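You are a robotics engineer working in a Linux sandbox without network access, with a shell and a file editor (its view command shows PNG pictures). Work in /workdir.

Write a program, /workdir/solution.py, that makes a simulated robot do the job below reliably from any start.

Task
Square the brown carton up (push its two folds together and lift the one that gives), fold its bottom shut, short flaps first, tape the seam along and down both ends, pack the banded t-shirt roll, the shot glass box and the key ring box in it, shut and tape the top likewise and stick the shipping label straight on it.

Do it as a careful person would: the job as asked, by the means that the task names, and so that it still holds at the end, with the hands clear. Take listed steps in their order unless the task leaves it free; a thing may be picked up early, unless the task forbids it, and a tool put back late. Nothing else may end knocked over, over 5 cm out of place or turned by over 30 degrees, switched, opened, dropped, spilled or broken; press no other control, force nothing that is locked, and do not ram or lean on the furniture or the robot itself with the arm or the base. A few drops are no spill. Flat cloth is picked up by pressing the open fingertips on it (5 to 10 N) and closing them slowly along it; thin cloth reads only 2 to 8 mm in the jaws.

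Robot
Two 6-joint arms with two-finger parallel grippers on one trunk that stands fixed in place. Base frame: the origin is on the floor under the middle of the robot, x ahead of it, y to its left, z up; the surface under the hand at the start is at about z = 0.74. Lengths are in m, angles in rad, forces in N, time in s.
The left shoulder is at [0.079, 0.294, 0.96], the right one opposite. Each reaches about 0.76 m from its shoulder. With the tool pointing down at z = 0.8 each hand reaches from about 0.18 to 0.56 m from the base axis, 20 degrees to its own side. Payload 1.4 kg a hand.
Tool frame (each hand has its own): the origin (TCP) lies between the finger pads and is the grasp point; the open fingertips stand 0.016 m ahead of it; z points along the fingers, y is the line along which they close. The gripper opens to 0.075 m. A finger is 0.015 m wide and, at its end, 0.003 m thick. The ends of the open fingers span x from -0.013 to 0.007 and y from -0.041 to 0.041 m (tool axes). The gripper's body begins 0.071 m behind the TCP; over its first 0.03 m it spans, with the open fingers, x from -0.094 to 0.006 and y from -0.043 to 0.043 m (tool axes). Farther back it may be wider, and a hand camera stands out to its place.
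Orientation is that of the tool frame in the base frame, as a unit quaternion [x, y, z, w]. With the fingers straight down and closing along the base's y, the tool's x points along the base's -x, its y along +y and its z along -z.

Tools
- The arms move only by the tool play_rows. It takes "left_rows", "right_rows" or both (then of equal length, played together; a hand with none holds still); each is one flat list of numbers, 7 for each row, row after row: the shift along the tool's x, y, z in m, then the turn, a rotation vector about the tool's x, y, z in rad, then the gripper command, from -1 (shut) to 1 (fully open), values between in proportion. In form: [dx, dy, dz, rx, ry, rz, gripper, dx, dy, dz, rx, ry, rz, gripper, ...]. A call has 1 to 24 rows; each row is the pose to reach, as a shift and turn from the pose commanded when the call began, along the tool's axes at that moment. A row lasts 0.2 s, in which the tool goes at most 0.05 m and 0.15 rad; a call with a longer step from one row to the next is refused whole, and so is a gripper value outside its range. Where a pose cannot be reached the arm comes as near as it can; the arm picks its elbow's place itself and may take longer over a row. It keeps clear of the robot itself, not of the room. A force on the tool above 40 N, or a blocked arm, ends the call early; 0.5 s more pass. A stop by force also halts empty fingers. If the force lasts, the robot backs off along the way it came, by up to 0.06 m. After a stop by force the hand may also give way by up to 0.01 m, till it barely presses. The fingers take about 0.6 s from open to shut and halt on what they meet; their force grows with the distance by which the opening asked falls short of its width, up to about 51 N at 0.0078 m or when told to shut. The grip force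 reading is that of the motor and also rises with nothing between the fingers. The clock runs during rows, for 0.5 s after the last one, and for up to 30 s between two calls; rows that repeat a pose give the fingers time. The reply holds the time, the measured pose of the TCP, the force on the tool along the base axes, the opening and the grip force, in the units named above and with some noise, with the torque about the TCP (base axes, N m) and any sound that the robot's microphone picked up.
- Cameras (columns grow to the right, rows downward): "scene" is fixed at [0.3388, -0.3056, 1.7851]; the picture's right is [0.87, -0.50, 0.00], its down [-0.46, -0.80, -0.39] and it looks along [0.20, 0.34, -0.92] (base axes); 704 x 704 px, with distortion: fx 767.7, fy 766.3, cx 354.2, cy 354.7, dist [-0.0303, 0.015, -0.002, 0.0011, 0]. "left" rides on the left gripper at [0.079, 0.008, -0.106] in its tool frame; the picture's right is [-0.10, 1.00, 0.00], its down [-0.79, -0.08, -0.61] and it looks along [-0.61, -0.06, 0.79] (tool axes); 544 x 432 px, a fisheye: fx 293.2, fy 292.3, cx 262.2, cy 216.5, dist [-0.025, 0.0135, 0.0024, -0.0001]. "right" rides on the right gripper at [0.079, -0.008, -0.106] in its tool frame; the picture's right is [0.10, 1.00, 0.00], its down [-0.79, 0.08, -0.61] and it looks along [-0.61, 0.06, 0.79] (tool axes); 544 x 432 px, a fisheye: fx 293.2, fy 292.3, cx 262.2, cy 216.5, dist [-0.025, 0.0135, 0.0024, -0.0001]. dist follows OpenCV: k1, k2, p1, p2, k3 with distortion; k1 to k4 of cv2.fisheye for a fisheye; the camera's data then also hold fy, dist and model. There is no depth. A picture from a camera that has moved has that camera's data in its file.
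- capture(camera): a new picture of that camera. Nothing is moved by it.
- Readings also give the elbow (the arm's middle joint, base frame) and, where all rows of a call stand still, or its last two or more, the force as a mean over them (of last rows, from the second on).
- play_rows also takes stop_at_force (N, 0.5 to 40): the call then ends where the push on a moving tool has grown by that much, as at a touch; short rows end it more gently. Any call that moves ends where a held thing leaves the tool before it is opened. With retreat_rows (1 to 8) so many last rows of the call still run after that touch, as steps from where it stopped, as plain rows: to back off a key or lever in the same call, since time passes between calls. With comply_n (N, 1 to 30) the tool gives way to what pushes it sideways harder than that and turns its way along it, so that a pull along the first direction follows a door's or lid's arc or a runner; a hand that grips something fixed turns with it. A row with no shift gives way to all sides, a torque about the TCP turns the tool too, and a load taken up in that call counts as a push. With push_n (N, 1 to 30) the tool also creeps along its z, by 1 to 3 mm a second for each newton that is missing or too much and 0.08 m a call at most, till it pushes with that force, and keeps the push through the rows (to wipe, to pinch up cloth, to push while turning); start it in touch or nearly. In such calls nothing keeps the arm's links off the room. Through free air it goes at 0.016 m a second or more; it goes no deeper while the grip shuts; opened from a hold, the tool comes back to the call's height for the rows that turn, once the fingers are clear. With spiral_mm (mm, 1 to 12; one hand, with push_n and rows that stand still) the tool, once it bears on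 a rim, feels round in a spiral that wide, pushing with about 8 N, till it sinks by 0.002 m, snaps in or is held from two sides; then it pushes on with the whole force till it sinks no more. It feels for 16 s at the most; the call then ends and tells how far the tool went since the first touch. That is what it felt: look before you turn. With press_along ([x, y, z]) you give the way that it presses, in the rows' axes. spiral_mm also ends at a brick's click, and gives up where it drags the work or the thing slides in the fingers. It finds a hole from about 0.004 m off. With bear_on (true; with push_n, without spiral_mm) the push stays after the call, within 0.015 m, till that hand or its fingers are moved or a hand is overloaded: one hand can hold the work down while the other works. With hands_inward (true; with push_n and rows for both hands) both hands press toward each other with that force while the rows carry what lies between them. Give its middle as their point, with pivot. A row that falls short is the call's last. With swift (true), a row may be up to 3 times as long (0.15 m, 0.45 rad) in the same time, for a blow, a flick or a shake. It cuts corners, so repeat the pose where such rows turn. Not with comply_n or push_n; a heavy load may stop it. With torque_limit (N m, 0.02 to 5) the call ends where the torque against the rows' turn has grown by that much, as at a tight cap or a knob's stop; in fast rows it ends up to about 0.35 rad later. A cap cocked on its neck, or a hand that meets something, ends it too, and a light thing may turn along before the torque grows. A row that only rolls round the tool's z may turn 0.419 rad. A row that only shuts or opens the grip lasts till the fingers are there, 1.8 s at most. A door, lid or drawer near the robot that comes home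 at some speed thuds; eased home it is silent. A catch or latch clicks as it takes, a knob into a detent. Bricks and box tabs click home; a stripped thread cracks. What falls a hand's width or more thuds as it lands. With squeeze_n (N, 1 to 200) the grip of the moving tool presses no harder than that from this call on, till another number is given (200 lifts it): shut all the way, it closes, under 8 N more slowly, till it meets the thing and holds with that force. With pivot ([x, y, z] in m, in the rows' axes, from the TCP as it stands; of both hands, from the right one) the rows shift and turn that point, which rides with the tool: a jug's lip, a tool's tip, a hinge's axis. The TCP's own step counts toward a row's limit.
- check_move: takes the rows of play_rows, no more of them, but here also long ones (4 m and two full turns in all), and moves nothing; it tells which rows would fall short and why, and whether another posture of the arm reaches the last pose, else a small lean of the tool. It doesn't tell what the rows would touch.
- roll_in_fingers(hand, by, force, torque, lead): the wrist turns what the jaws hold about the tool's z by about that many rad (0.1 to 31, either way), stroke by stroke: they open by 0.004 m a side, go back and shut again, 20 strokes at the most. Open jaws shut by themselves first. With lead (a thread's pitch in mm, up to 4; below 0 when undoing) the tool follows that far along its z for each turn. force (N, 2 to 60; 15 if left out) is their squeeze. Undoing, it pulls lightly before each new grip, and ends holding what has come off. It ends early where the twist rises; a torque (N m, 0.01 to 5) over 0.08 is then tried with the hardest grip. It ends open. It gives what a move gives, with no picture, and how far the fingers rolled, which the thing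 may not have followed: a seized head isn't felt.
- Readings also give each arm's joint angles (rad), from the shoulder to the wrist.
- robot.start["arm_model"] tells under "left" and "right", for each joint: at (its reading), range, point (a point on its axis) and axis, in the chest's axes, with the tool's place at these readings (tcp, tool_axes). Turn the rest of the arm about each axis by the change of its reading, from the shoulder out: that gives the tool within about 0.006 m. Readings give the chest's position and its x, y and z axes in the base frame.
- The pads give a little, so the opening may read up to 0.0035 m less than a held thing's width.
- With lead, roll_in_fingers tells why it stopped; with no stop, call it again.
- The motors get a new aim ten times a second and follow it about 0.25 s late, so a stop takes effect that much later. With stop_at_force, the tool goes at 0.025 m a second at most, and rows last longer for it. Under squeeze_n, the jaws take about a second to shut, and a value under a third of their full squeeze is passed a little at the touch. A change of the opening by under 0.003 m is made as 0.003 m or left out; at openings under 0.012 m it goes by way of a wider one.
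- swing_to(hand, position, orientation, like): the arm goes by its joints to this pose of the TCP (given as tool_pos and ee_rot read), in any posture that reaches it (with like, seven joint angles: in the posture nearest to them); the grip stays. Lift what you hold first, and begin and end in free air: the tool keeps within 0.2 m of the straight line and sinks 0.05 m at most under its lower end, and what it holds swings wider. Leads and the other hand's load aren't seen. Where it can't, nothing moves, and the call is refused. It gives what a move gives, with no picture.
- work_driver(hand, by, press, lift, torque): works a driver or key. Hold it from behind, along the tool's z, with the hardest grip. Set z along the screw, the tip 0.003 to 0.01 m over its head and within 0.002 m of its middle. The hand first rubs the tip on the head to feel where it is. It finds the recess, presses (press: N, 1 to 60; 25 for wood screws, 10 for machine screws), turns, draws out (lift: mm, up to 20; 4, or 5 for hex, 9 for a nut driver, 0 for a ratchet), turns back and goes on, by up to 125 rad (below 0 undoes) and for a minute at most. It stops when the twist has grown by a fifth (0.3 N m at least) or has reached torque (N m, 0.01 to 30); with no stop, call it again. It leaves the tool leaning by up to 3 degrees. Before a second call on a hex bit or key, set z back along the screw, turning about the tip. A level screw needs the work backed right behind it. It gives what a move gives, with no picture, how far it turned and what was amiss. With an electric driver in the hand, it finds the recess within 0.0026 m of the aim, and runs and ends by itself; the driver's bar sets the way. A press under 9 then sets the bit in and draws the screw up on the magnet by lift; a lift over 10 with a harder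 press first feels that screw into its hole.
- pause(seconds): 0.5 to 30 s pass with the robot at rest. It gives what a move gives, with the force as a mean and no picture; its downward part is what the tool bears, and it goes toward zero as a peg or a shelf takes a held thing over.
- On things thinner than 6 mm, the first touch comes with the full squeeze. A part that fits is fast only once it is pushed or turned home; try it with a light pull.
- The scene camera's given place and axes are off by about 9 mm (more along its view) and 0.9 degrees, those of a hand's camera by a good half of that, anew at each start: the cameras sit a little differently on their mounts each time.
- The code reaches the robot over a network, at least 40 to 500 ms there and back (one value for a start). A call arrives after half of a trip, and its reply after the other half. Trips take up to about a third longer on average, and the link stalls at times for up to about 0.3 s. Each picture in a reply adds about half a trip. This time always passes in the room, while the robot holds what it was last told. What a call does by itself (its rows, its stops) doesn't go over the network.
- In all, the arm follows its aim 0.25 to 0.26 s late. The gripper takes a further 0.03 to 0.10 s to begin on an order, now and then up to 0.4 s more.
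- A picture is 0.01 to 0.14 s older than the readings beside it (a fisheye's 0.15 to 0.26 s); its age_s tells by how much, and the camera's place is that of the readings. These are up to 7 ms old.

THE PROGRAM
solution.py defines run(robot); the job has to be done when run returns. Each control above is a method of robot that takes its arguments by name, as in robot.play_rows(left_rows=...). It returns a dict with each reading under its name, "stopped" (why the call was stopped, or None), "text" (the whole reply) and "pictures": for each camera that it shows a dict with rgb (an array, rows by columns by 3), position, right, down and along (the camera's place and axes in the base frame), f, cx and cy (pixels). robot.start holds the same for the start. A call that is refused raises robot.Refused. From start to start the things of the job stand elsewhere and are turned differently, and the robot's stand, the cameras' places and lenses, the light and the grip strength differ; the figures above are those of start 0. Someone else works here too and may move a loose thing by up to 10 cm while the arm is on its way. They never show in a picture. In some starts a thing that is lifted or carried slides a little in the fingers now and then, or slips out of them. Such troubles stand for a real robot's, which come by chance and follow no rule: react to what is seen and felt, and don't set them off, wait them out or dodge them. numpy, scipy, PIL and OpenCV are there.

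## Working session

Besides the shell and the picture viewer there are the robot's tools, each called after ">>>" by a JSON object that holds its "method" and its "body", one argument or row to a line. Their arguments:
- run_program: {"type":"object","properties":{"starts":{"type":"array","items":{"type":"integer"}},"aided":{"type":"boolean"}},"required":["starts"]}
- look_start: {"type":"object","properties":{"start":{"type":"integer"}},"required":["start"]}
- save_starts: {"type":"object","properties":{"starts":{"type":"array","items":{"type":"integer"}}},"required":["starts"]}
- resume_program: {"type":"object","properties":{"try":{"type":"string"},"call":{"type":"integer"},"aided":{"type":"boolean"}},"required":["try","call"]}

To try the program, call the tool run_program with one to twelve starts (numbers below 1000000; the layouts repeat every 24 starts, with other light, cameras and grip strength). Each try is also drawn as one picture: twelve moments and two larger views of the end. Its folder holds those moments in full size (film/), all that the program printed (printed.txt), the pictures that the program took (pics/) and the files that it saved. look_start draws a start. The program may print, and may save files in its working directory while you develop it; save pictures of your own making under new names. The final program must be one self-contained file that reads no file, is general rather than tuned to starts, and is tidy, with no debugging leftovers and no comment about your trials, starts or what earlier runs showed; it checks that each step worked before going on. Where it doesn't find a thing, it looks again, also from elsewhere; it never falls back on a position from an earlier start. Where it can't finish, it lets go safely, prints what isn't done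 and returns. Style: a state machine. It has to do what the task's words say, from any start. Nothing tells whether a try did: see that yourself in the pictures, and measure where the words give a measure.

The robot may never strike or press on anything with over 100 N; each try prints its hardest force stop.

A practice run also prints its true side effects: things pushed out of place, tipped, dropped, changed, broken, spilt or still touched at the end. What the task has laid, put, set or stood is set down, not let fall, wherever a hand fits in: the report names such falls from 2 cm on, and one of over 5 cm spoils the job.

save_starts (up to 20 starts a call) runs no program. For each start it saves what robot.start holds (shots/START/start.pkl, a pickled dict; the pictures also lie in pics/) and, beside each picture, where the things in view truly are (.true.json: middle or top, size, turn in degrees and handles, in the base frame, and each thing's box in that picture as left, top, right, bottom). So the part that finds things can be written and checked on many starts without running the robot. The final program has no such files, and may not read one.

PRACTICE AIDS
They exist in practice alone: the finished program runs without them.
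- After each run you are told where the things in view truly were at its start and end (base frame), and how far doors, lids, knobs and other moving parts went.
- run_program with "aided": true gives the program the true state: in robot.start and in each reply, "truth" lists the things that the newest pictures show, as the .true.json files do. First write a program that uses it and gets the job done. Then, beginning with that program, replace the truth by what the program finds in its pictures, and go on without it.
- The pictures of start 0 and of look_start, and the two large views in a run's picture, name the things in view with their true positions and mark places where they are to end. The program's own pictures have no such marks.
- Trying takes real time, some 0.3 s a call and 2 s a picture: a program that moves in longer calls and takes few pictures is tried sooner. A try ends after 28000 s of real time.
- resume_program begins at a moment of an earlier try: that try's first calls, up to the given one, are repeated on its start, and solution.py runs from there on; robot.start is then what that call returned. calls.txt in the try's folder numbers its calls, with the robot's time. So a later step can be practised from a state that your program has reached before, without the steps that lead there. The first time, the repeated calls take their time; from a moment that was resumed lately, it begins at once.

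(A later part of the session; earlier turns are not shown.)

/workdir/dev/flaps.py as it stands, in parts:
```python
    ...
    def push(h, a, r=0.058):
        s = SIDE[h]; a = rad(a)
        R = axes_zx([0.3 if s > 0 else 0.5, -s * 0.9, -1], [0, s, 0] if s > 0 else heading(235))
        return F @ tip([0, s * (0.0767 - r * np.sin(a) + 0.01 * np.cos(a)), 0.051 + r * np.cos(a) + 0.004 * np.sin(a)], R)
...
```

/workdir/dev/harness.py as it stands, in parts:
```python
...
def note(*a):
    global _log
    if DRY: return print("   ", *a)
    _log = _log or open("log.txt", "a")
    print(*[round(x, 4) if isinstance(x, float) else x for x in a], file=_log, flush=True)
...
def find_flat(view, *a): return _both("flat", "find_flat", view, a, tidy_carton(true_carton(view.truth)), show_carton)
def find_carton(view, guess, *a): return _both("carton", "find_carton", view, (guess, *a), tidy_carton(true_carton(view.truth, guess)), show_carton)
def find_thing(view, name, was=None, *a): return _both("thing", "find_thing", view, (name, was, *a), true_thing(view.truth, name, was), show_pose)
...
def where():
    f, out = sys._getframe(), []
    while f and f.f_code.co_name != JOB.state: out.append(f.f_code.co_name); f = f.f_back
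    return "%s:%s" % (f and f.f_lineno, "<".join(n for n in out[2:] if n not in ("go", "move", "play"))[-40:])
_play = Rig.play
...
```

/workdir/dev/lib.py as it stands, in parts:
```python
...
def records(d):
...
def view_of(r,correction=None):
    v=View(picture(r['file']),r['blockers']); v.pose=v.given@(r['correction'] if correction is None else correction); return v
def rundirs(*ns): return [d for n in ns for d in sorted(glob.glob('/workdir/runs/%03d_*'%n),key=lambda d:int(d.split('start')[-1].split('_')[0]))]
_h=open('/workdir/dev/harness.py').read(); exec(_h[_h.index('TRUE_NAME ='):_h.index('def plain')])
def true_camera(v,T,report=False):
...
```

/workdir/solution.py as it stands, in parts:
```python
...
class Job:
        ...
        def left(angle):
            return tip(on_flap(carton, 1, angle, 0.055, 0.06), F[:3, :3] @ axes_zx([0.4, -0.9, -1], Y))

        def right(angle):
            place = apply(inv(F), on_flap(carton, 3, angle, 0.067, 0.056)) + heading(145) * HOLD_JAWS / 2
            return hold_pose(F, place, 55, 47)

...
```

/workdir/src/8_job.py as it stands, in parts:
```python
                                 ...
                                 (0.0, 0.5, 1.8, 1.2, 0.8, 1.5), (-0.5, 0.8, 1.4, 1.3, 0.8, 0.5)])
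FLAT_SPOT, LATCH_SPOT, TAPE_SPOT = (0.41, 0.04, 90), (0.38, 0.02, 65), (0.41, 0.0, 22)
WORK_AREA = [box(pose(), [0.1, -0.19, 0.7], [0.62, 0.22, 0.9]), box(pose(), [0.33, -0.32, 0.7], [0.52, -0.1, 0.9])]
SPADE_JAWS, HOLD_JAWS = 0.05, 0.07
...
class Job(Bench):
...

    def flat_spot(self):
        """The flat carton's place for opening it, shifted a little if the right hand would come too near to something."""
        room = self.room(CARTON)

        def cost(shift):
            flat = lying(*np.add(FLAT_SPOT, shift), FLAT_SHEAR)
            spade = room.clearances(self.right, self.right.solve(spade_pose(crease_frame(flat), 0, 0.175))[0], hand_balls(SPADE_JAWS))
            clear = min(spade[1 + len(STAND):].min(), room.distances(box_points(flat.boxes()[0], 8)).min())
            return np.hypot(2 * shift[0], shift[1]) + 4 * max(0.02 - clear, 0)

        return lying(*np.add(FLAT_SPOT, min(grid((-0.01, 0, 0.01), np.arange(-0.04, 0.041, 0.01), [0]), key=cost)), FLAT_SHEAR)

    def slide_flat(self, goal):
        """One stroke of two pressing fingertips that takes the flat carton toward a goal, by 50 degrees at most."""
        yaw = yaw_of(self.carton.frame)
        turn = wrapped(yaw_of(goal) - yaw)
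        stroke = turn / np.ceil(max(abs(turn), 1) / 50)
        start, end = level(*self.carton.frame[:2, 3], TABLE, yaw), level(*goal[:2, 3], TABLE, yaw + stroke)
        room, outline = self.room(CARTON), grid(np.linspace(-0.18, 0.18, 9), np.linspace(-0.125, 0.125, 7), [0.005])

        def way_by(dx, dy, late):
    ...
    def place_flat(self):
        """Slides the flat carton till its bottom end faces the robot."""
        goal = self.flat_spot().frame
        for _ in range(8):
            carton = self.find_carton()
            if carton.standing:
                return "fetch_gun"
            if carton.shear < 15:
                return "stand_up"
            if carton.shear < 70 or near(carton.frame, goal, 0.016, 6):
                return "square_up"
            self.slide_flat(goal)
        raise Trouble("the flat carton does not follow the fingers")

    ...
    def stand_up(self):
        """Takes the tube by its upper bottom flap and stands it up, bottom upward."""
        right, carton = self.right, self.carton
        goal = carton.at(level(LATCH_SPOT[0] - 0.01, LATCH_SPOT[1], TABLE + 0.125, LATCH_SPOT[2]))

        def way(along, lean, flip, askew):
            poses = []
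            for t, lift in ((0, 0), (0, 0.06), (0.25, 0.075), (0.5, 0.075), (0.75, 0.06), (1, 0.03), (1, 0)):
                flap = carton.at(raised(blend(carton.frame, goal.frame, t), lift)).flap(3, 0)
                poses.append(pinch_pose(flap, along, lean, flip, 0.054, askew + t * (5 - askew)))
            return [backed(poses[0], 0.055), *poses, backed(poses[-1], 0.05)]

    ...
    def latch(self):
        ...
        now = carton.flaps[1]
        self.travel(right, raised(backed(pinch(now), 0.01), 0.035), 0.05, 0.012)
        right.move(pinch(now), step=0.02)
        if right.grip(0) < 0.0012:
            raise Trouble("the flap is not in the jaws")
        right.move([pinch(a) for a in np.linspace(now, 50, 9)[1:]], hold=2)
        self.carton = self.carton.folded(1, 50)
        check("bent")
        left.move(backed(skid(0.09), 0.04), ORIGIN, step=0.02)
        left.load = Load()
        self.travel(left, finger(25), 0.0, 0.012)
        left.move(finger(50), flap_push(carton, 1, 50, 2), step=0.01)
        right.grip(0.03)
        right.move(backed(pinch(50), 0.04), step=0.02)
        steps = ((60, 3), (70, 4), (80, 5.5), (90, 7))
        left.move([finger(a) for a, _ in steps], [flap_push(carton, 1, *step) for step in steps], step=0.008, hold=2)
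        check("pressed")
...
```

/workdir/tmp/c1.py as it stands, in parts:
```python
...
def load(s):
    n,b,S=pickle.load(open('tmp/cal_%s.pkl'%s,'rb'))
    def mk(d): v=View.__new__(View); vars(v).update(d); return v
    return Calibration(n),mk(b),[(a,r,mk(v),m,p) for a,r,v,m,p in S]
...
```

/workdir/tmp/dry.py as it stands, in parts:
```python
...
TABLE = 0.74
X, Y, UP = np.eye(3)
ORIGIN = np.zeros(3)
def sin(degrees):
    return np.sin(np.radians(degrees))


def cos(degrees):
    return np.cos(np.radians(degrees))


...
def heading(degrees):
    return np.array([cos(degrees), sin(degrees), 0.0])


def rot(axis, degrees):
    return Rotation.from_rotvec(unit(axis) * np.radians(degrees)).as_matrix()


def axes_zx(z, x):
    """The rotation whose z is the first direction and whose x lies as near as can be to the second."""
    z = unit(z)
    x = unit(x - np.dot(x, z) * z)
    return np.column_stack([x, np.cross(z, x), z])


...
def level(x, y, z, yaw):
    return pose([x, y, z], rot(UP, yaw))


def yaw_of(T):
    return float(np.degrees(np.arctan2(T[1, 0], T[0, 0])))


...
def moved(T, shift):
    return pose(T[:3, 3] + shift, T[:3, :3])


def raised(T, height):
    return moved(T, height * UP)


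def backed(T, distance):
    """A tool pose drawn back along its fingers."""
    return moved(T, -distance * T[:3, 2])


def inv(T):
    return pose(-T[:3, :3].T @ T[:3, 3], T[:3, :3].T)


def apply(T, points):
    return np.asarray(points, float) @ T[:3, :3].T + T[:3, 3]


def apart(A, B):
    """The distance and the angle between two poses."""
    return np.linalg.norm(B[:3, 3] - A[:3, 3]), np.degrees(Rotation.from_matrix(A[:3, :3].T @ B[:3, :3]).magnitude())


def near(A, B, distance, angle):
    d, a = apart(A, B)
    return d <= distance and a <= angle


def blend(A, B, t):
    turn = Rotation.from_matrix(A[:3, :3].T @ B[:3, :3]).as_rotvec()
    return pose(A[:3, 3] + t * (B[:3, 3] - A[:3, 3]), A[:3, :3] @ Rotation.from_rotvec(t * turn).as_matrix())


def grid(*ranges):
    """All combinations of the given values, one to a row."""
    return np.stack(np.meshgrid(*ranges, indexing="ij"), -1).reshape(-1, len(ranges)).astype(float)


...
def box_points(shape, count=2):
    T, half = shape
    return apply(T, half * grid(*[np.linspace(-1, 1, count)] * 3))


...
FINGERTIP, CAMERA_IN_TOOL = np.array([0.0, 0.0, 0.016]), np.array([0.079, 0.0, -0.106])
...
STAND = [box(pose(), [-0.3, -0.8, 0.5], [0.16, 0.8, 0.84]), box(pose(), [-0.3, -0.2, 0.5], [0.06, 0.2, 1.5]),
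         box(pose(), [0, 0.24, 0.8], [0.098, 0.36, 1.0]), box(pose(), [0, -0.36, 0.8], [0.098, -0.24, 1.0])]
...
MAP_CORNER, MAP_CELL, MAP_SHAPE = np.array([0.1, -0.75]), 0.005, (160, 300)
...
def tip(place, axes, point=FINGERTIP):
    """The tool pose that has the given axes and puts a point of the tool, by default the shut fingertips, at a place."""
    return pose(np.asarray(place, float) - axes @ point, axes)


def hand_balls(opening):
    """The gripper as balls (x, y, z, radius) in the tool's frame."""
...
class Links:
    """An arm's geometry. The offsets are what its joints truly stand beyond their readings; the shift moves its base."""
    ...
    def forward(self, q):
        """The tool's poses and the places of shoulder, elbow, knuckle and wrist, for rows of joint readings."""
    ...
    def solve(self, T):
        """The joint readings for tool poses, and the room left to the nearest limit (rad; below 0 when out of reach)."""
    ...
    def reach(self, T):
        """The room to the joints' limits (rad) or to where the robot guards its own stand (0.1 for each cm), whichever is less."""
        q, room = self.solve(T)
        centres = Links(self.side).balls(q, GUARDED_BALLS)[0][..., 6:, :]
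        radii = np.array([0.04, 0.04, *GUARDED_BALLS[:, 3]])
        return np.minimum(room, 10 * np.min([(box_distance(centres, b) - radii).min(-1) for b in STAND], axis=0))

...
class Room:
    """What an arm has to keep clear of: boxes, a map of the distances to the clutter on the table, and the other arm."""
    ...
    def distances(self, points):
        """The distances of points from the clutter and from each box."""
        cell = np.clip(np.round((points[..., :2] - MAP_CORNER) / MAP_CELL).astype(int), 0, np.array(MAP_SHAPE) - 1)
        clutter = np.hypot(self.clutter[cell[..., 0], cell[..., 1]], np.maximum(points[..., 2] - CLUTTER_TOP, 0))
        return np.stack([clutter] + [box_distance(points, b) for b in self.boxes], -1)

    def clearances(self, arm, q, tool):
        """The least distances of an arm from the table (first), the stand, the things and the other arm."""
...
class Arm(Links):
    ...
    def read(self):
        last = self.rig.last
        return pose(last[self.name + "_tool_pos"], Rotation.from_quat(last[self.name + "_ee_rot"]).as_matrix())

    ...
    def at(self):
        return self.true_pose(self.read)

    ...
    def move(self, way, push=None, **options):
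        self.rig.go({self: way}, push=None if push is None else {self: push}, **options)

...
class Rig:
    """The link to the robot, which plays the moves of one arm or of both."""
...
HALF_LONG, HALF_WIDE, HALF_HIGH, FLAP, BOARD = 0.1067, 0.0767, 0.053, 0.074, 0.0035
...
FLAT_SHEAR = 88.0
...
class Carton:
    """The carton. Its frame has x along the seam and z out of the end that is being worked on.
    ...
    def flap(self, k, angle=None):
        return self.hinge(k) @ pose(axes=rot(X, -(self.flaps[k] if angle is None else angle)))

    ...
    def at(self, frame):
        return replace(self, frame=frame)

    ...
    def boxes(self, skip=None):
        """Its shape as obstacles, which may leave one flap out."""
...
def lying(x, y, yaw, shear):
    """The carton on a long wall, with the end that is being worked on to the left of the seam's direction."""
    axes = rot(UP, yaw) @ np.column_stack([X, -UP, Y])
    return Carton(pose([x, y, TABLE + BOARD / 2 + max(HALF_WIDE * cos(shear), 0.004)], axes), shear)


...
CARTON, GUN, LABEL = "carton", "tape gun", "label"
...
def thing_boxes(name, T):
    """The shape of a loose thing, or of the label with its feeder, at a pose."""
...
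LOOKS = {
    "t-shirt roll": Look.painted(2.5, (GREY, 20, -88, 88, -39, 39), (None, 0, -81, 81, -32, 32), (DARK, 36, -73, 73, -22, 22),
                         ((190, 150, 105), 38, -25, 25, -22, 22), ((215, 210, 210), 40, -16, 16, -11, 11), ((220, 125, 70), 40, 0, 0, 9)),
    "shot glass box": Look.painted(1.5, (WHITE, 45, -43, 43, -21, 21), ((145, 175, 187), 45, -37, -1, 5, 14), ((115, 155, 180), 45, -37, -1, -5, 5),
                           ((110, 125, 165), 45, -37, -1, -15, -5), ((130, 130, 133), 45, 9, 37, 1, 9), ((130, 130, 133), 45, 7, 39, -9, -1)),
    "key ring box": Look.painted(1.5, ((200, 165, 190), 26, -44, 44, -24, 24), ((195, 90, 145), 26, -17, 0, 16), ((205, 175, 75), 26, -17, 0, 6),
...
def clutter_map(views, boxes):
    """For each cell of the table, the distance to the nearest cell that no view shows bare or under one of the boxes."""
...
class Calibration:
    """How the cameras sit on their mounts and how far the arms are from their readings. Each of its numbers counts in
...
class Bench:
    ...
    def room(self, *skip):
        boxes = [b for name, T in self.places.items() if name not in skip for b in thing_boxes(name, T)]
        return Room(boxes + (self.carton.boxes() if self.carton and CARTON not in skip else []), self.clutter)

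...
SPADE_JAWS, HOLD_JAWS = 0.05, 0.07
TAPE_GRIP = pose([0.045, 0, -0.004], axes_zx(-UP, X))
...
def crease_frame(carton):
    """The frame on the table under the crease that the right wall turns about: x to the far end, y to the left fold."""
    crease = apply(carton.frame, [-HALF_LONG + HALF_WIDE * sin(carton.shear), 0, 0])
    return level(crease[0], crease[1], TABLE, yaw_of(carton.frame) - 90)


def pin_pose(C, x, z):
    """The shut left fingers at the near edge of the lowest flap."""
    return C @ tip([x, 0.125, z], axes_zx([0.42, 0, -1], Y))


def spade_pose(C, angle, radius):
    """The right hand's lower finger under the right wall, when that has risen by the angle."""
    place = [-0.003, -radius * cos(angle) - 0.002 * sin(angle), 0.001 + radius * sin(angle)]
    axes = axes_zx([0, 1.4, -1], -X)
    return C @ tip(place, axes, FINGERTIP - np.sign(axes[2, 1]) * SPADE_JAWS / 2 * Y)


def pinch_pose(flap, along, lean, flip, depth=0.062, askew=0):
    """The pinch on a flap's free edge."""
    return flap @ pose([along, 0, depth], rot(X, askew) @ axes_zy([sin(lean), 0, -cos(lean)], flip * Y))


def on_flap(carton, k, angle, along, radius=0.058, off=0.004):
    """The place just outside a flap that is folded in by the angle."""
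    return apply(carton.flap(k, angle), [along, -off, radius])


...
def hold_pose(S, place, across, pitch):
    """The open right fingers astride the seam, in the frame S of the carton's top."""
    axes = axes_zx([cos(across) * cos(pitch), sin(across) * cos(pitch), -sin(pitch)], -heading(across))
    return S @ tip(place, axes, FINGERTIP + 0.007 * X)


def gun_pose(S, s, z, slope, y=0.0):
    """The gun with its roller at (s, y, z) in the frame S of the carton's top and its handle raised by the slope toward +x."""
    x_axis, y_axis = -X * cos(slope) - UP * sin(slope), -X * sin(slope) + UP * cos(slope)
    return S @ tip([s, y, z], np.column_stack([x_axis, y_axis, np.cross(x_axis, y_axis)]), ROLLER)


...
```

```bash
cd /workdir; sed -n '1579p;1581p;1585,1586p;1657p;1664p' tmp/dry.py; cat > tmp/p1.py <<'E'
exec(open('/workdir/dev/lib.py').read())
def cal(a,b): n=np.zeros(36); n[[15,30]]=a/3.5; n[[17,32]]=b/3.5; return Calibration(n).links
CALS=[cal(a,b) for a in (-6,6) for b in (-6,6)]
def margins(side,poses): 
    poses=np.array(poses); return np.min([c[side].reach(poses) for c in CALS],0)
def scan(name,gen,xs,ys,yaws,top=8,extra=None):
    out=[]
    for x,y,w in grid(xs,ys,yaws):
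        L,R=gen(x,y,w); a,b=margins(1.,L),margins(-1.,R); e=extra(x,y,w,L,R) if extra else 9; out.append((min(a.min(),b.min(),e),x,y,w,a,b,e))
    out.sort(key=lambda o:-o[0]); print(name)
    for o in out[:top]: print('  %.2f (%.2f,%.2f,%d)'%o[:4],o[4].round(2),o[5].round(2),round(o[6],2))
def opening(x,y,w):
    C=crease_frame(lying(x,y,w,88)); return [pin_pose(C,-0.143,0.03),pin_pose(C,-0.143,-0.012)],[spade_pose(C,a,r) for a,r in ((0,.175),(0,.136),(70,.128),(140,.128))]
cells=grid(*[c+MAP_CELL*np.arange(n) for c,n in zip(MAP_CORNER,MAP_SHAPE)]); x,y=cells.T
bad=((x>0.40)&(y<-0.235)); room=Room([],cv2.distanceTransform((~bad).reshape(MAP_SHAPE).astype(np.uint8),cv2.DIST_L2,5)*MAP_CELL)
def clear(x,y,w,L,R): return 10*room.clearances(Links(-1.),Links(-1.).solve(np.array(R))[0],hand_balls(0.05))[:,1+len(STAND)].min()+0.1
def standing(x,y,w,h=0.125): return Carton(level(x,y,TABLE+h,w))
def latching(h):
  def gen(x,y,w):
    c=standing(x,y,w,h); F=c.frame
    skid=lambda height: F @ tip([-0.058, -0.028, 0.047 + height], axes_zx([-cos(47), 0, -sin(47)], UP), FINGERTIP - 0.013 * X)
    pinch=lambda a: pinch_pose(c.flap(1,a),0.085,-68,-1)
    finger=lambda a: tip(on_flap(c,1,a,-0.04),F[:3,:3]@axes_zx([-0.5,-0.6,-1],Y))
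    def sw(s,a): return tip(on_flap(c,0 if s>0 else 2,a,0.025*s),F[:3,:3]@rot(X, -7.5 - 2.5 * s) @ axes_zx([-s * sin(22 - 0.07 * a), 0, -cos(22 - 0.07 * a)], Y))
    return [skid(0.06),skid(-0.008),backed(skid(0.09),0.04),finger(25),finger(90),sw(1,5),sw(1,105)],[raised(backed(pinch(0),.01),.035),pinch(0),pinch(50),backed(pinch(50),.04),sw(-1,5),sw(-1,105)]
  return gen
def taping(h):
  def gen(x,y,w):
    c=standing(x,y,w,h); F=c.frame; S=raised(F,HALF_HIGH)
    finger=lambda a: tip(on_flap(c,1,a,0.055,0.06),F[:3,:3]@axes_zx([0.4,-0.9,-1],Y))
    fork=lambda a: hold_pose(F,apply(inv(F),on_flap(c,3,a,0.067,0.056))+heading(145)*HOLD_JAWS/2,55,47)
    g=lambda *a: gun_pose(S,*a)@TAPE_GRIP
    return [finger(25),finger(90),g(-0.03,0.045,85,0.11),g(-0.075,0.035,94,0.052),g(-0.15,0.035,94),g(-0.15,-0.042,94),g(-0.066,0.0125,98),g(0.121,0.0125,42),g(0.121,-0.045,42),g(0.171,-0.03,55),g(0.171,0.06,60)],[raised(fork(15),0.04),fork(90),hold_pose(S,[-0.07,-0.10,0.03],55,45),hold_pose(S,[-0.055,-0.005,0],45,55)]
  return gen
if __name__=='__main__':
    scan('open',opening,np.arange(.37,.47,.02),np.arange(0,.11,.02),range(55,100,5),12,clear)
    for h in (0.125,0.053):
        scan('latch %s'%h,latching(h),np.arange(.34,.45,.02),np.arange(-.04,.09,.02),range(45,95,5)); scan('',latching(h),[.38],[.02],[65])
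        scan('tape %s'%h,taping(h),np.arange(.35,.46,.02),np.arange(-.06,.07,.02),range(5,50,5)); scan('',taping(h),[.41],[0],[22])
E
time python3 tmp/p1.py
```

```text
        left.move(way + [gun(wall + 0.03, top + ROLLER_RADIUS, 96)], pushes + [-5.5 * UP], step=0.005)
        left.move(gun(wall + 0.055, z, 98), step=0.008)
        right.move([right.goal, raised(right.goal, 0.03)], ORIGIN, step=0.02)
        self.travel(right, hold_pose(S, [-0.07, -0.10, 0.03], 55, 45), margin=0.012)
        self.pick_up(name, arm, grip_for)
        arm.move(way[1:4], step=0.015)
open
  0.21 (0.45,0.10,65) [0.24 0.24] [0.38 0.54 0.75 0.64] 0.21
  0.19 (0.45,0.04,60) [0.29 0.29] [0.19 0.38 0.73 0.65] 0.2
  0.19 (0.43,0.06,65) [0.3  0.26] [0.19 0.34 0.76 0.67] 0.22
  0.18 (0.45,0.06,60) [0.23 0.23] [0.18 0.37 0.73 0.62] 0.3
  0.18 (0.43,0.08,65) [0.26 0.23] [0.18 0.34 0.77 0.64] 0.27
  0.18 (0.43,0.10,65) [0.23 0.2 ] [0.18 0.33 0.73 0.62] 0.36
  0.17 (0.45,0.08,60) [0.17 0.17] [0.18 0.37 0.7  0.6 ] 0.34
  0.14 (0.43,0.10,70) [0.21 0.18] [0.4  0.52 0.82 0.69] 0.14
  0.12 (0.43,0.04,65) [0.34 0.3 ] [0.19 0.35 0.73 0.69] 0.12
  0.11 (0.45,0.02,60) [0.35 0.35] [0.19 0.38 0.7  0.67] 0.11
  0.10 (0.45,0.10,60) [0.1 0.1] [0.17 0.36 0.67 0.58] 0.46
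  0.09 (0.45,0.08,65) [0.31 0.3 ] [0.38 0.54 0.79 0.66] 0.09
latch 0.125
  0.11 (0.34,0.08,75) [0.16 0.16 0.11 0.55 0.72 0.25 0.58] [0.4  0.43 0.47 0.37 0.52 0.57] 9
  0.11 (0.38,0.08,80) [0.11 0.11 0.11 0.82 0.8  0.25 0.56] [0.68 0.58 0.34 0.27 0.44 0.48] 9
  0.09 (0.36,0.06,75) [0.12 0.12 0.09 0.8  0.8  0.25 0.56] [0.53 0.47 0.4  0.32 0.5  0.56] 9
  0.09 (0.34,0.06,75) [0.09 0.09 0.15 0.67 0.73 0.27 0.58] [0.37 0.4  0.42 0.33 0.52 0.59] 9
  0.08 (0.36,0.08,80) [0.08 0.08 0.16 0.71 0.74 0.28 0.59] [0.64 0.53 0.35 0.28 0.47 0.52] 9
  0.07 (0.34,0.04,70) [0.13 0.13 0.07 0.78 0.8  0.24 0.55] [0.23 0.26 0.43 0.37 0.53 0.62] 9
  0.07 (0.34,0.02,70) [0.07 0.07 0.11 0.78 0.82 0.25 0.55] [0.23 0.25 0.41 0.31 0.53 0.63] 9
  0.07 (0.40,0.06,80) [0.07 0.07 0.08 0.84 0.89 0.24 0.53] [0.71 0.6  0.29 0.24 0.41 0.46] 9

  -0.23 (0.38,0.02,65) [ 0.13  0.26 -0.23  0.76  0.93  0.09  0.43] [0.4  0.42 0.48 0.38 0.53 0.6 ] 9
tape 0.125
  0.14 (0.41,-0.06,30) [0.89 1.09 0.56 0.37 0.14 0.14 0.57 0.62 0.65 0.62 0.33] [0.16 0.66 0.39 0.77] 9
  0.13 (0.41,-0.02,25) [0.9  0.96 0.71 0.37 0.13 0.13 0.57 0.39 0.51 0.38 0.13] [0.32 0.77 0.62 0.86] 9
  0.12 (0.41,-0.04,30) [0.88 1.07 0.55 0.34 0.12 0.13 0.55 0.61 0.61 0.61 0.36] [0.18 0.68 0.44 0.79] 9
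  0.11 (0.41,0.00,25) [0.88 0.89 0.71 0.34 0.11 0.12 0.54 0.42 0.48 0.4  0.15] [0.33 0.78 0.67 0.86] 9
  0.11 (0.41,-0.02,30) [0.86 1.   0.55 0.32 0.11 0.11 0.53 0.58 0.58 0.57 0.39] [0.2  0.69 0.5  0.8 ] 9
  0.10 (0.41,0.00,30) [0.84 0.93 0.58 0.28 0.1  0.1  0.51 0.54 0.54 0.53 0.41] [0.19 0.7  0.55 0.81] 9
  0.10 (0.41,-0.04,25) [0.91 1.03 0.7  0.4  0.15 0.15 0.59 0.36 0.53 0.35 0.1 ] [0.3  0.76 0.56 0.84] 9
  0.09 (0.41,0.02,25) [0.86 0.83 0.63 0.33 0.09 0.1  0.51 0.43 0.44 0.42 0.17] [0.27 0.77 0.71 0.86] 9

  0.00 (0.41,0.00,22) [0.9  0.87 0.61 0.39 0.13 0.13 0.57 0.25 0.41 0.24 0.  ] [0.39 0.82 0.73 0.89] 9
latch 0.053
  0.22 (0.38,0.08,75) [0.22 0.22 0.27 0.65 0.66 0.47 0.78] [0.43 0.37 0.42 0.34 0.75 0.75] 9
  0.21 (0.40,0.08,75) [0.24 0.24 0.21 0.72 0.74 0.43 0.74] [0.48 0.42 0.41 0.33 0.72 0.7 ] 9
  0.20 (0.38,0.04,70) [0.2  0.2  0.22 0.73 0.75 0.43 0.74] [0.33 0.26 0.43 0.34 0.79 0.82] 9
  0.19 (0.38,0.06,70) [0.27 0.27 0.19 0.72 0.73 0.42 0.74] [0.37 0.31 0.46 0.39 0.79 0.8 ] 9
  0.19 (0.36,0.08,75) [0.19 0.19 0.29 0.59 0.58 0.5  0.82] [0.39 0.28 0.42 0.36 0.78 0.79] 9
  0.18 (0.40,0.06,75) [0.18 0.18 0.24 0.74 0.76 0.45 0.74] [0.44 0.38 0.37 0.3  0.73 0.74] 9
  0.18 (0.36,0.06,70) [0.23 0.23 0.26 0.65 0.65 0.46 0.78] [0.33 0.18 0.28 0.33 0.81 0.79] 9
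  0.18 (0.36,0.08,70) [0.3  0.3  0.22 0.64 0.64 0.44 0.78] [0.38 0.18 0.28 0.33 0.81 0.75] 9

  0.11 (0.38,0.02,65) [0.26 0.26 0.11 0.81 0.84 0.37 0.68] [0.29 0.2  0.33 0.34 0.82 0.8 ] 9
tape 0.053
  0.29 (0.43,-0.06,30) [0.98 0.8  0.52 0.52 0.29 0.3  0.62 0.59 0.58 0.56 0.46] [0.41 0.85 0.62 0.9 ] 9
  0.28 (0.43,-0.06,35) [0.9  0.72 0.51 0.47 0.29 0.29 0.63 0.68 0.51 0.65 0.73] [0.28 0.75 0.48 0.94] 9
  0.28 (0.43,-0.04,30) [0.91 0.8  0.49 0.5  0.28 0.28 0.62 0.61 0.58 0.59 0.49] [0.43 0.87 0.68 0.94] 9
  0.27 (0.43,-0.04,35) [0.91 0.73 0.48 0.45 0.27 0.28 0.62 0.67 0.5  0.64 0.69] [0.3  0.77 0.54 0.96] 9
  0.27 (0.45,-0.04,30) [0.95 0.99 0.53 0.58 0.44 0.38 0.62 0.39 0.45 0.36 0.27] [0.32 0.8  0.64 0.99] 9
  0.27 (0.43,-0.02,30) [0.84 0.81 0.46 0.47 0.27 0.27 0.59 0.57 0.57 0.57 0.52] [0.45 0.88 0.73 0.98] 9
  0.27 (0.45,-0.02,30) [0.88 0.94 0.51 0.53 0.42 0.37 0.62 0.41 0.48 0.38 0.3 ] [0.27 0.75 0.69 1.  ] 9
  0.26 (0.43,0.00,25) [0.74 0.77 0.47 0.44 0.26 0.27 0.5  0.38 0.44 0.34 0.27] [0.57 0.96 0.84 0.99] 9

  0.13 (0.41,0.00,22) [0.68 0.7  0.45 0.39 0.13 0.13 0.45 0.44 0.44 0.41 0.34] [0.69 1.03 0.82 0.91] 9
real	0m7.124s
user	0m7.229s
sys	0m0.056s
```

```bash
cd /workdir; python3 - <<'E'
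p='/workdir/dev/dryrun'; s=open(p).read()
s=s.replace("""    d=(np.linalg.norm(L[0][:,:,None]-R[0][:,None],axis=-1)-L[1][:,None]-R[1]).min()
    if d<-0.004: note('!!ARMS',JOB.state,where(),round(d,3))""","""    D=(np.linalg.norm(L[0][:,:,None]-R[0][:,None],axis=-1)-L[1][:,None]-R[1]); d=D.min()
    if d<-0.004: note('!!ARMS',JOB.state,where(),round(d,3),[int(i) for i in np.unravel_index(D.argmin(),D.shape)])""")
s=s.replace("def _cal(self):","""_p2=Rig.play
def _ideal(self,paths,pushes=None,**o):
    _p2(self,paths,pushes,**o)
    for a in paths:
        G=a.goal; f=sys._getframe()
        while f and f.f_code.co_name!='tape': f=f.f_back
        if f and a.held and 's' in f.f_locals and f.f_locals['s']>0.118: G=raised(G,-0.006)
        if f and a.held and a.push@f.f_locals['along']>3.9 and 'wall' not in f.f_locals: G=moved(G,-0.011*f.f_locals['along'])
        if f and a.held and a.push[2]<-3.9 and 'top' not in f.f_locals: G=raised(G,0.0065)
        T=Links(a.side).forward(a.solve(G)[0])[0]
        self.robot._r.state=self.last={**self.last,a.name+'_tool_pos':T[:3,3],a.name+'_ee_rot':Rotation.from_matrix(T[:3,:3]).as_quat()}
Rig.play=_ideal
def _cal(self):""")
open(p,'w').write(s)
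p='/workdir/dev/harness.py'; s=open(p).read()
s=s.replace('''n not in ("go", "move", "play")''','''n not in ("go", "move", "play", "_play_dbg", "_ideal", "dry_check")''')
open(p,'w').write(s)
E
timeout 550 dev/dryrun 1 | grep -i "tape\|END"
cat > tmp/p2.py <<'E'
exec(open('/workdir/tmp/p1.py').read().split("if __name__")[0])
for flat in ((0.43,0.04,65),(0.43,0.08,65),(0.45,0.04,60),(0.43,0.04,75),(0.43,0.02,85)):
  C=crease_frame(lying(*flat,88)); carton=lying(*apply(C,[0,HALF_LONG,0])[:2],flat[2],4.0); goal=carton.at(level(0.37,0.06,TABLE+0.125,73))
  def way(along, lean, flip, askew):
    poses = []
    for t, lift in ((0, 0), (0, 0.06), (0.25, 0.075), (0.5, 0.075), (0.75, 0.06), (1, 0.03), (1, 0)):
        flap = carton.at(raised(blend(carton.frame, goal.frame, t), lift)).flap(3, 0)
        poses.append(pinch_pose(flap, along, lean, flip, 0.054, askew + t * (5 - askew)))
    return [backed(poses[0], 0.045), *poses, backed(poses[-1], 0.04)]
  O=list(itertools.product((-0.025,0,0.025),range(-50,51,10),(1,-1),(0,10,20))); P=np.array([way(*o) for o in O])
  for s in (1.,-1.):
    m=margins(s,P); k=np.argsort(-m.min(1))[:3]; print(flat,s,[(O[i],round(m[i].min(),2)) for i in k],m[k[0]].round(2))
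E
python3 tmp/p2.py
```

```text
  File "/workdir/tmp/dry.py", line 1557, in tape
    grip, along = self.pick_up(GUN, left, lambda place: TAPE_GRIP, [left]), S[:3, 0]
(0.43, 0.04, 65) 1.0 [((-0.025, -50, 1, 10), np.float64(-0.14)), ((-0.025, -50, 1, 20), np.float64(-0.14)), ((-0.025, -40, 1, 10), np.float64(-0.23))] [ 0.12  0.18  0.25  0.42  0.55  0.35 -0.03  0.09 -0.14]
(0.43, 0.04, 65) -1.0 [((0.025, 50, 1, 20), np.float64(0.34)), ((0.025, 50, 1, 10), np.float64(0.25)), ((0, 50, 1, 20), np.float64(0.24))] [0.34 0.59 0.68 0.95 0.95 0.7  0.59 0.76 0.8 ]
(0.43, 0.08, 65) 1.0 [((-0.025, -50, 1, 10), np.float64(-0.14)), ((-0.025, -50, 1, 20), np.float64(-0.14)), ((-0.025, -40, 1, 10), np.float64(-0.23))] [ 0.09  0.13  0.13  0.36  0.53  0.32 -0.03  0.09 -0.14]
(0.43, 0.08, 65) -1.0 [((0.025, 50, 1, 20), np.float64(0.32)), ((0.025, 50, 1, 10), np.float64(0.26)), ((0, 50, 1, 20), np.float64(0.26))] [0.32 0.59 0.61 0.96 0.79 0.63 0.59 0.76 0.8 ]
(0.45, 0.04, 60) 1.0 [((-0.025, -50, 1, 10), np.float64(-0.14)), ((-0.025, -50, 1, 20), np.float64(-0.14)), ((-0.025, -40, 1, 10), np.float64(-0.23))] [ 0.09  0.16  0.16  0.35  0.51  0.3  -0.03  0.09 -0.14]
(0.45, 0.04, 60) -1.0 [((0.025, 50, 1, 20), np.float64(0.58)), ((0, 50, 1, 20), np.float64(0.47)), ((0.025, 50, 1, 10), np.float64(0.38))] [0.58 0.69 0.69 0.95 0.78 0.62 0.59 0.76 0.8 ]
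(0.43, 0.04, 75) 1.0 [((-0.025, -50, 1, 20), np.float64(-0.14)), ((-0.025, -50, 1, 10), np.float64(-0.22)), ((-0.025, -40, 1, 20), np.float64(-0.23))] [ 0.18  0.2   0.27  0.5   0.44  0.36 -0.03  0.09 -0.14]
(0.43, 0.04, 75) -1.0 [((0.025, 50, 1, 20), np.float64(0.24)), ((0, 50, 1, 20), np.float64(0.18)), ((0.025, 50, 1, 10), np.float64(0.15))] [0.24 0.51 0.54 0.85 1.15 0.79 0.59 0.76 0.8 ]
(0.43, 0.02, 85) 1.0 [((-0.025, -50, 1, 20), np.float64(-0.15)), ((-0.025, -40, 1, 20), np.float64(-0.23)), ((0, -50, 1, 20), np.float64(-0.24))] [-0.13 -0.15  0.12  0.27  0.27  0.28 -0.03  0.09 -0.14]
(0.43, 0.02, 85) -1.0 [((0.025, 50, 1, 20), np.float64(0.19)), ((0, 50, 1, 20), np.float64(0.16)), ((-0.025, 50, 1, 20), np.float64(0.13))] [0.19 0.37 0.45 0.77 1.23 0.91 0.59 0.76 0.8 ]
```

```bash
cd /workdir; python3 - <<'E'
p='/workdir/dev/dryrun'; s=open(p).read()
s=s.replace("        if f and a.held and 's' in","        if f and 'along' not in f.f_locals: f=None\n        if f and a.held and 's' in")
open(p,'w').write(s)
p='/workdir/src/8_job.py'; s=open(p).read()
s=s.replace("FLAT_SPOT, LATCH_SPOT, TAPE_SPOT = (0.41, 0.04, 90), (0.38, 0.02, 65), (0.41, 0.0, 22)","LATCH_SPOT, TAPE_SPOT = (0.37, 0.06, 73), (0.42, -0.01, 27)\nFLAT_SPOTS = grid(np.arange(0.41, 0.48, 0.02), np.arange(-0.02, 0.121, 0.02), range(55, 91, 5))")
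a=s.index("    def flat_spot(self):"); b=s.index("    def slide_flat")
s=s[:a]+'''    def opening_room(self, flat):
        """How much room the hands and the walls have if the flat carton is opened where it is (1 for a comfortable amount)."""
        room, C = self.room(CARTON), crease_frame(flat)
        pins = [pin_pose(C, -0.143, z) for z in (0.03, -0.012)]
        spades = [spade_pose(C, 0, 0.175), spade_pose(C, 140, 0.128)]
        hand = room.clearances(self.right, self.right.solve(spades[0])[0], hand_balls(SPADE_JAWS))[1 + len(STAND):].min()
        walls = np.vstack([box_points(flat.boxes()[0], 8), apply(C, grid(np.linspace(-0.125, 0.125, 8), [0.26], [0.05]))])
        return min(self.left.reach(pins).min() / 0.2, self.right.reach(spades).min() / 0.2, hand / 0.02 + 0.5, room.distances(walls).min() / 0.025)

'''+s[b:]
s=s.replace('''        goal = self.flat_spot().frame
        for _ in range(8):
            carton = self.find_carton()
''','''        for _ in range(8):
            carton = self.find_carton()
''')
s=s.replace('''            if carton.shear < 70 or near(carton.frame, goal, 0.016, 6):
                return "square_up"
            self.slide_flat(goal)
''','''            flats = [lying(*spot, FLAT_SHEAR) for spot in FLAT_SPOTS]
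            rooms = np.minimum([self.opening_room(flat) for flat in flats], 1.3)
            note("opening room", self.opening_room(carton), rooms.max())
            if carton.shear < 70 or (self.opening_room(carton) > min(rooms.max() - 0.35, 0.8) and 53 < yaw_of(carton.frame) < 92):
                return "square_up"
            self.slide_flat(flats[np.argmax(rooms - [np.dot(apart(flat.frame, carton.frame), (1, 0.003)) for flat in flats])].frame)
''')
s=s.replace('''"""Slides the flat carton till its bottom end faces the robot."""''','''"""Slides the flat carton to where it can be opened, with its bottom end toward the robot."""''')
s=s.replace("left.move(backed(skid(0.09), 0.04), ORIGIN, step=0.02)","left.move(skid(0.075), ORIGIN, step=0.02)")
s=s.replace("level(LATCH_SPOT[0] - 0.01, LATCH_SPOT[1], TABLE + 0.125, LATCH_SPOT[2])","level(*LATCH_SPOT[:2], TABLE + 0.125, LATCH_SPOT[2])")
open(p,'w').write(s)
E
(timeout 550 dev/dryrun 0 1 2 3 4 5 6 7 > tmp/o1.txt &); timeout 550 dev/dryrun 8 9 10 11 12 13 14 15 > tmp/o2.txt; sleep 20; cat tmp/o1.txt tmp/o2.txt | cut -c1-150 | awk '{k=$1 $2 $4 $5; if($1=="start"){delete seen} if(!(k in seen)||$1=="cpu")print; seen[k]=1}'
```

```text
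start 0 [0. 0.]
    !!CLUTTER pack 1657:pick_up left -0.003
    !!REACH pack 1664: right -0.01 [0.747 1.287 0.474 1.548 1.395 0.711] [0.348 0.063 0.819]
    !!REACH pack 1665: right 0.01 [0.759 1.263 0.52  1.522 1.394 0.723] [0.343 0.067 0.819]
    ** TROUBLE label #373 the right hand cannot reach ['label:1694', 'choose:276']
    == END label #373 t=725
    cpu 12
start 1 [0.   0.05]
    !!HIT park 1263:pick_up right label -0.009
    == END None #406 t=795
    cpu 15
start 2 [-0.05 -0.05]
    !!CLUTTER park 1263:pick_up left -0.01
    !!CLUTTER park 1269:travel<travel<set_down left -0.005
    !!CLUTTER park 1269:set_down right -0.006
    !!REACH fetch_gun 1409:pick_up<move_gun left 0.02 [0.018 1.289 0.402 1.2   1.63  0.104] [0.601 0.296 0.825]
    !!CLUTTER pack 1657:pick_up right -0.017
    == END None #407 t=795
    cpu 13
start 3 [ 0.  -0.1]
    ** TROUBLE park #27 there is no room for the t-shirt roll ['park:1269', 'free_spot:1075']
    == END park #27 t=73
    cpu 3
start 4 [0. 0.]
    !!CLUTTER park 1263:travel<travel<approach<pick_up left -0.01
    !!CLUTTER park 1263:pick_up left -0.018
    !!CLUTTER park 1263:pick_up left -0.012
    == END None #404 t=791
    cpu 13
start 5 [-0.05  0.05]
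    !!CLUTTER park 1269:set_down right -0.006
    !!CLUTTER pack 1657:pick_up right -0.017
    !!REACH pack 1664: right 0.02 [0.744 1.283 0.468 1.517 1.378 0.64 ] [0.348 0.063 0.819]
    == END None #405 t=790
    cpu 13
start 6 [-0.05  0.05]
    !!CLUTTER park 1263:pick_up left -0.025
    !!CLUTTER park 1269:set_down right -0.028
    !!CLUTTER park 1269:set_down right -0.031
    !!CLUTTER park 1269:set_down right -0.008
    !!CLUTTER pack 1657:pick_up right -0.017
    == END None #420 t=825
    cpu 14
start 7 [-0.05 -0.1 ]
    ** TROUBLE park #27 there is no room for the t-shirt roll ['park:1269', 'free_spot:1075']
    == END park #27 t=74
    cpu 2
start 8 [-0.05  0.  ]
    !!CLUTTER park 1263:pick_up left -0.005
    !!HIT park 1263:pick_up right label -0.001
    == END None #406 t=796
    cpu 14
start 9 [-0.05 -0.05]
    !!CLUTTER park 1263:pick_up left -0.018
    !!CLUTTER park 1263:pick_up left -0.009
    == END None #414 t=804
    cpu 14
start 10 [ 0.  -0.1]
    !!CLUTTER park 1263:pick_up left -0.02
    ** TROUBLE park #27 there is no room for the t-shirt roll ['park:1269', 'free_spot:1075']
    == END park #27 t=74
    cpu 2
start 11 [-0.05 -0.05]
    !!CLUTTER park 1269:set_down right -0.003
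    !!CLUTTER park 1269:set_down right -0.004
    !!CLUTTER label 1698:travel<travel right -0.015
    !!CLUTTER label 1699: right -0.004
    == END None #406 t=797
    cpu 14
start 12 [ 0.   -0.15]
    !!CLUTTER park 1263:pick_up left -0.005
    ** TROUBLE park #29 there is no room for the t-shirt roll ['park:1269', 'free_spot:1075']
    == END park #29 t=78
    cpu 2
start 13 [0. 0.]
    !!HIT park 1263:pick_up right label -0.007
    !!CLUTTER park 1269:set_down right -0.003
    !!CLUTTER pack 1657:pick_up right -0.013
    == END None #405 t=794
    cpu 13
start 14 [0. 0.]
    !!CLUTTER park 1263:travel<travel<approach<pick_up left -0.01
    !!CLUTTER park 1263:pick_up left -0.018
    !!CLUTTER park 1263:pick_up left -0.014
    !!CLUTTER park 1269:set_down right -0.003
    !!CLUTTER pack 1657:pick_up right -0.013
    == END None #408 t=796
    cpu 13
start 15 [-0.05 -0.1 ]
    ** TROUBLE park #27 there is no room for the t-shirt roll ['park:1269', 'free_spot:1075']
    == END park #27 t=73
    cpu 2
```

```bash
cd /workdir; cat > tmp/t.py <<'E'
exec(open('/workdir/dev/lib.py').read())
M={}
for d in rundirs(68):
    R=[r for r in records(d) if r['kind']=='view']; v=view_of(R[0],R[-1]['correction'])
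    P={n:find_thing(v,n) for n in LOOKS}; fl=find_flat(v); print(d[-7:],[n for n in P if P[n] is None],fl is None)
    boxes=[b for n,T in P.items() if T is not None for b in thing_boxes(n,T)]+fl.boxes()
    M[int(d.split('start')[1])]=(clutter_map([v],boxes),P)
pickle.dump(M,open('tmp/maps.pkl','wb'))
E
python3 tmp/t.py; python3 - <<'E'
p='/workdir/dev/dryrun'; s=open(p).read()
s=s.replace("def clutter_map(views,boxes):\n","MAPS=pickle.load(open('/workdir/tmp/maps.pkl','rb'))\ndef clutter_map(views,boxes):\n    if SEED in MAPS: return MAPS[SEED][0]\n")
s=s.replace("((y>0.40)&(x>0.25)&(x<0.485))","((y>0.48)&(x>0.28)&(x<0.52))")
s=s.replace("    T=_ft(view,name)\n","    T=MAPS[SEED][1][name] if SEED in MAPS else _ft(view,name)\n")
open(p,'w').write(s)
E
cat > dev/dryall <<'E'
#!/bin/bash
cd /workdir; A=("$@"); H=$(( (${#A[@]}+1)/2 ))
timeout 570 dev/dryrun ${A[@]:0:$H} > tmp/o1.txt & sleep 1; timeout 570 dev/dryrun ${A[@]:$H} > tmp/o2.txt; wait
cat tmp/o1.txt tmp/o2.txt | grep -v "cpu \|== END None" | cut -c1-150 | awk '{k=$1 $2 $3 $4; if($1=="start"){delete seen} if(!(k in seen))print; seen[k]=1}'
E
chmod +x dev/dryall; dev/dryall `seq 0 23`
```

```text
_start0 [] False
_start1 [] False
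_start2 [] False
_start3 [] False
_start4 [] False
_start5 [] False
_start6 [] False
_start7 [] False
_start8 [] False
_start9 [] False
start10 [] False
start11 [] False
start 0 [0. 0.]
    ** TROUBLE park #39 there is no room for the shot glass box ['park:1269', 'free_spot:1075']
    == END park #39 t=89
start 1 [0.   0.05]
    !!HIT park 1263:pick_up right label -0.009
    !!CLUTTER park 1263:pick_up right -0.007
    !!HIT park 1263:grip<pick_up right label -0.009
    !!CLUTTER park 1263:grip<pick_up right -0.007
    ** TROUBLE park #38 there is no room for the shot glass box ['park:1269', 'free_spot:1075']
    == END park #38 t=88
start 2 [-0.05 -0.05]
    !!CLUTTER park 1269:set_down right -0.006
    !!CLUTTER park 1269:grip<set_down right -0.011
    !!REACH fetch_gun 1409:pick_up<move_gun left 0.02 [0.018 1.289 0.402 1.2   1.63  0.104] [0.601 0.296 0.825]
    !!CLUTTER pack 1657:pick_up right -0.01
    !!CLUTTER pack 1657:grip<pick_up right -0.01
start 3 [ 0.  -0.1]
    ** TROUBLE survey #21 there is no room for the tape gun ['survey:1238', 'free_spot:1075']
    == END survey #21 t=65
start 4 [0. 0.]
    !!CLUTTER park 1269:set_down right -0.002
    !!CLUTTER park 1269:grip<set_down right -0.003
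    !!CLUTTER pack 1657:pick_up right -0.013
    !!CLUTTER pack 1657:grip<pick_up right -0.013
    !!CLUTTER label 1698:travel<travel right -0.004
start 5 [-0.05  0.05]
    !!CLUTTER park 1263:pick_up right -0.013
    !!CLUTTER park 1263:grip<pick_up right -0.013
    ** TROUBLE park #50 there is no room for the key ring box ['park:1269', 'free_spot:1075']
    == END park #50 t=108
start 6 [-0.05  0.05]
    ** TROUBLE park #49 there is no room for the key ring box ['park:1269', 'free_spot:1075']
    == END park #49 t=108
start 7 [-0.05 -0.1 ]
    !!CLUTTER park 1269:set_down right -0.006
    !!CLUTTER park 1269:grip<set_down right -0.005
    !!CLUTTER pack 1657:pick_up right -0.013
    !!CLUTTER pack 1657:grip<pick_up right -0.013
start 8 [-0.05  0.  ]
    !!HIT park 1263:pick_up right label -0.001
    !!CLUTTER park 1269:set_down right -0.003
    !!REACH fetch_gun 1409:pick_up<move_gun left 0.02 [-0.056  1.283  0.401  1.311  1.599  0.031] [0.571 0.336 0.825]
    !!CLUTTER pack 1657:pick_up right -0.008
    !!CLUTTER pack 1657:grip<pick_up right -0.008
start 9 [-0.05 -0.05]
start 10 [ 0.  -0.1]
start 11 [-0.05 -0.05]
    !!CLUTTER label 1698:travel<travel right -0.01
    !!CLUTTER label 1699: right -0.006
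    !!CLUTTER label 1700:grip right -0.003
start 12 [ 0.   -0.15]
    ** TROUBLE park #29 there is no room for the t-shirt roll ['park:1269', 'free_spot:1075']
    == END park #29 t=78
start 13 [0. 0.]
    !!HIT park 1263:pick_up right label -0.007
    !!HIT park 1263:grip<pick_up right label -0.007
    !!CLUTTER park 1269:set_down right -0.003
    !!CLUTTER park 1269:grip<set_down right -0.003
    ** TROUBLE fetch_gun #88 the left hand cannot reach ['fetch_gun:1409', 'move_gun:1404', 'pick_up:1023']
    == END fetch_gun #88 t=198
start 14 [0. 0.]
    !!CLUTTER park 1269:set_down right -0.003
    !!CLUTTER park 1269:grip<set_down right -0.003
    !!CLUTTER pack 1657:pick_up right -0.013
    !!CLUTTER pack 1657:grip<pick_up right -0.013
start 15 [-0.05 -0.1 ]
    !!CLUTTER park 1269:set_down right -0.014
    !!CLUTTER park 1269:grip<set_down right -0.014
start 16 [-0.05 -0.05]
start 17 [ 0.  -0.1]
    ** TROUBLE survey #23 there is no room for the tape gun ['survey:1238', 'free_spot:1075']
    == END survey #23 t=67
start 18 [-0.05  0.  ]
    !!HIT park 1269:set_down right shot glass box -0.018
    !!HIT park 1269:grip<set_down right shot glass box -0.023
    ** TROUBLE close #105 the left arm finds no free way ['close:1414', '<genexpr>:1414', 'find_carton:1005']
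    == END close #105 t=223
start 19 [-0.05 -0.05]
    !!HIT park 1263:pick_up left tape gun -0.013
    !!HIT park 1269:set_down right shot glass box -0.015
    !!HIT park 1269:grip<set_down right shot glass box -0.019
start 20 [-0.05 -0.05]
    !!CLUTTER park 1269:set_down right -0.006
    !!CLUTTER park 1269:grip<set_down right -0.006
    !!CLUTTER pack 1657:pick_up right -0.017
    !!CLUTTER pack 1657:grip<pick_up right -0.017
start 21 [0. 0.]
    !!CLUTTER park 1263:pick_up right -0.007
    !!CLUTTER park 1263:grip<pick_up right -0.007
    !!REACH pack 1664: right -0.05 [0.754 1.342 0.363 1.587 1.405 0.562] [0.348 0.063 0.819]
    !!REACH pack 1665: right -0.01 [0.766 1.308 0.43  1.551 1.404 0.574] [0.343 0.067 0.819]
    !!REACH pack 1667:grip right -0.01 [0.766 1.308 0.43  1.551 1.404 0.574] [0.343 0.067 0.819]
    !!REACH pack 1670: right -0.05 [0.754 1.342 0.363 1.587 1.405 0.562] [0.348 0.063 0.819]
start 22 [-0.05  0.  ]
    !!HIT turn_over 1630:travel<travel right label -0.006
start 23 [-0.05  0.  ]
    !!CLUTTER park 1269:set_down right -0.006
    !!CLUTTER park 1269:grip<set_down right -0.006
    !!CLUTTER pack 1657:pick_up right -0.017
    !!CLUTTER pack 1657:grip<pick_up right -0.017
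```

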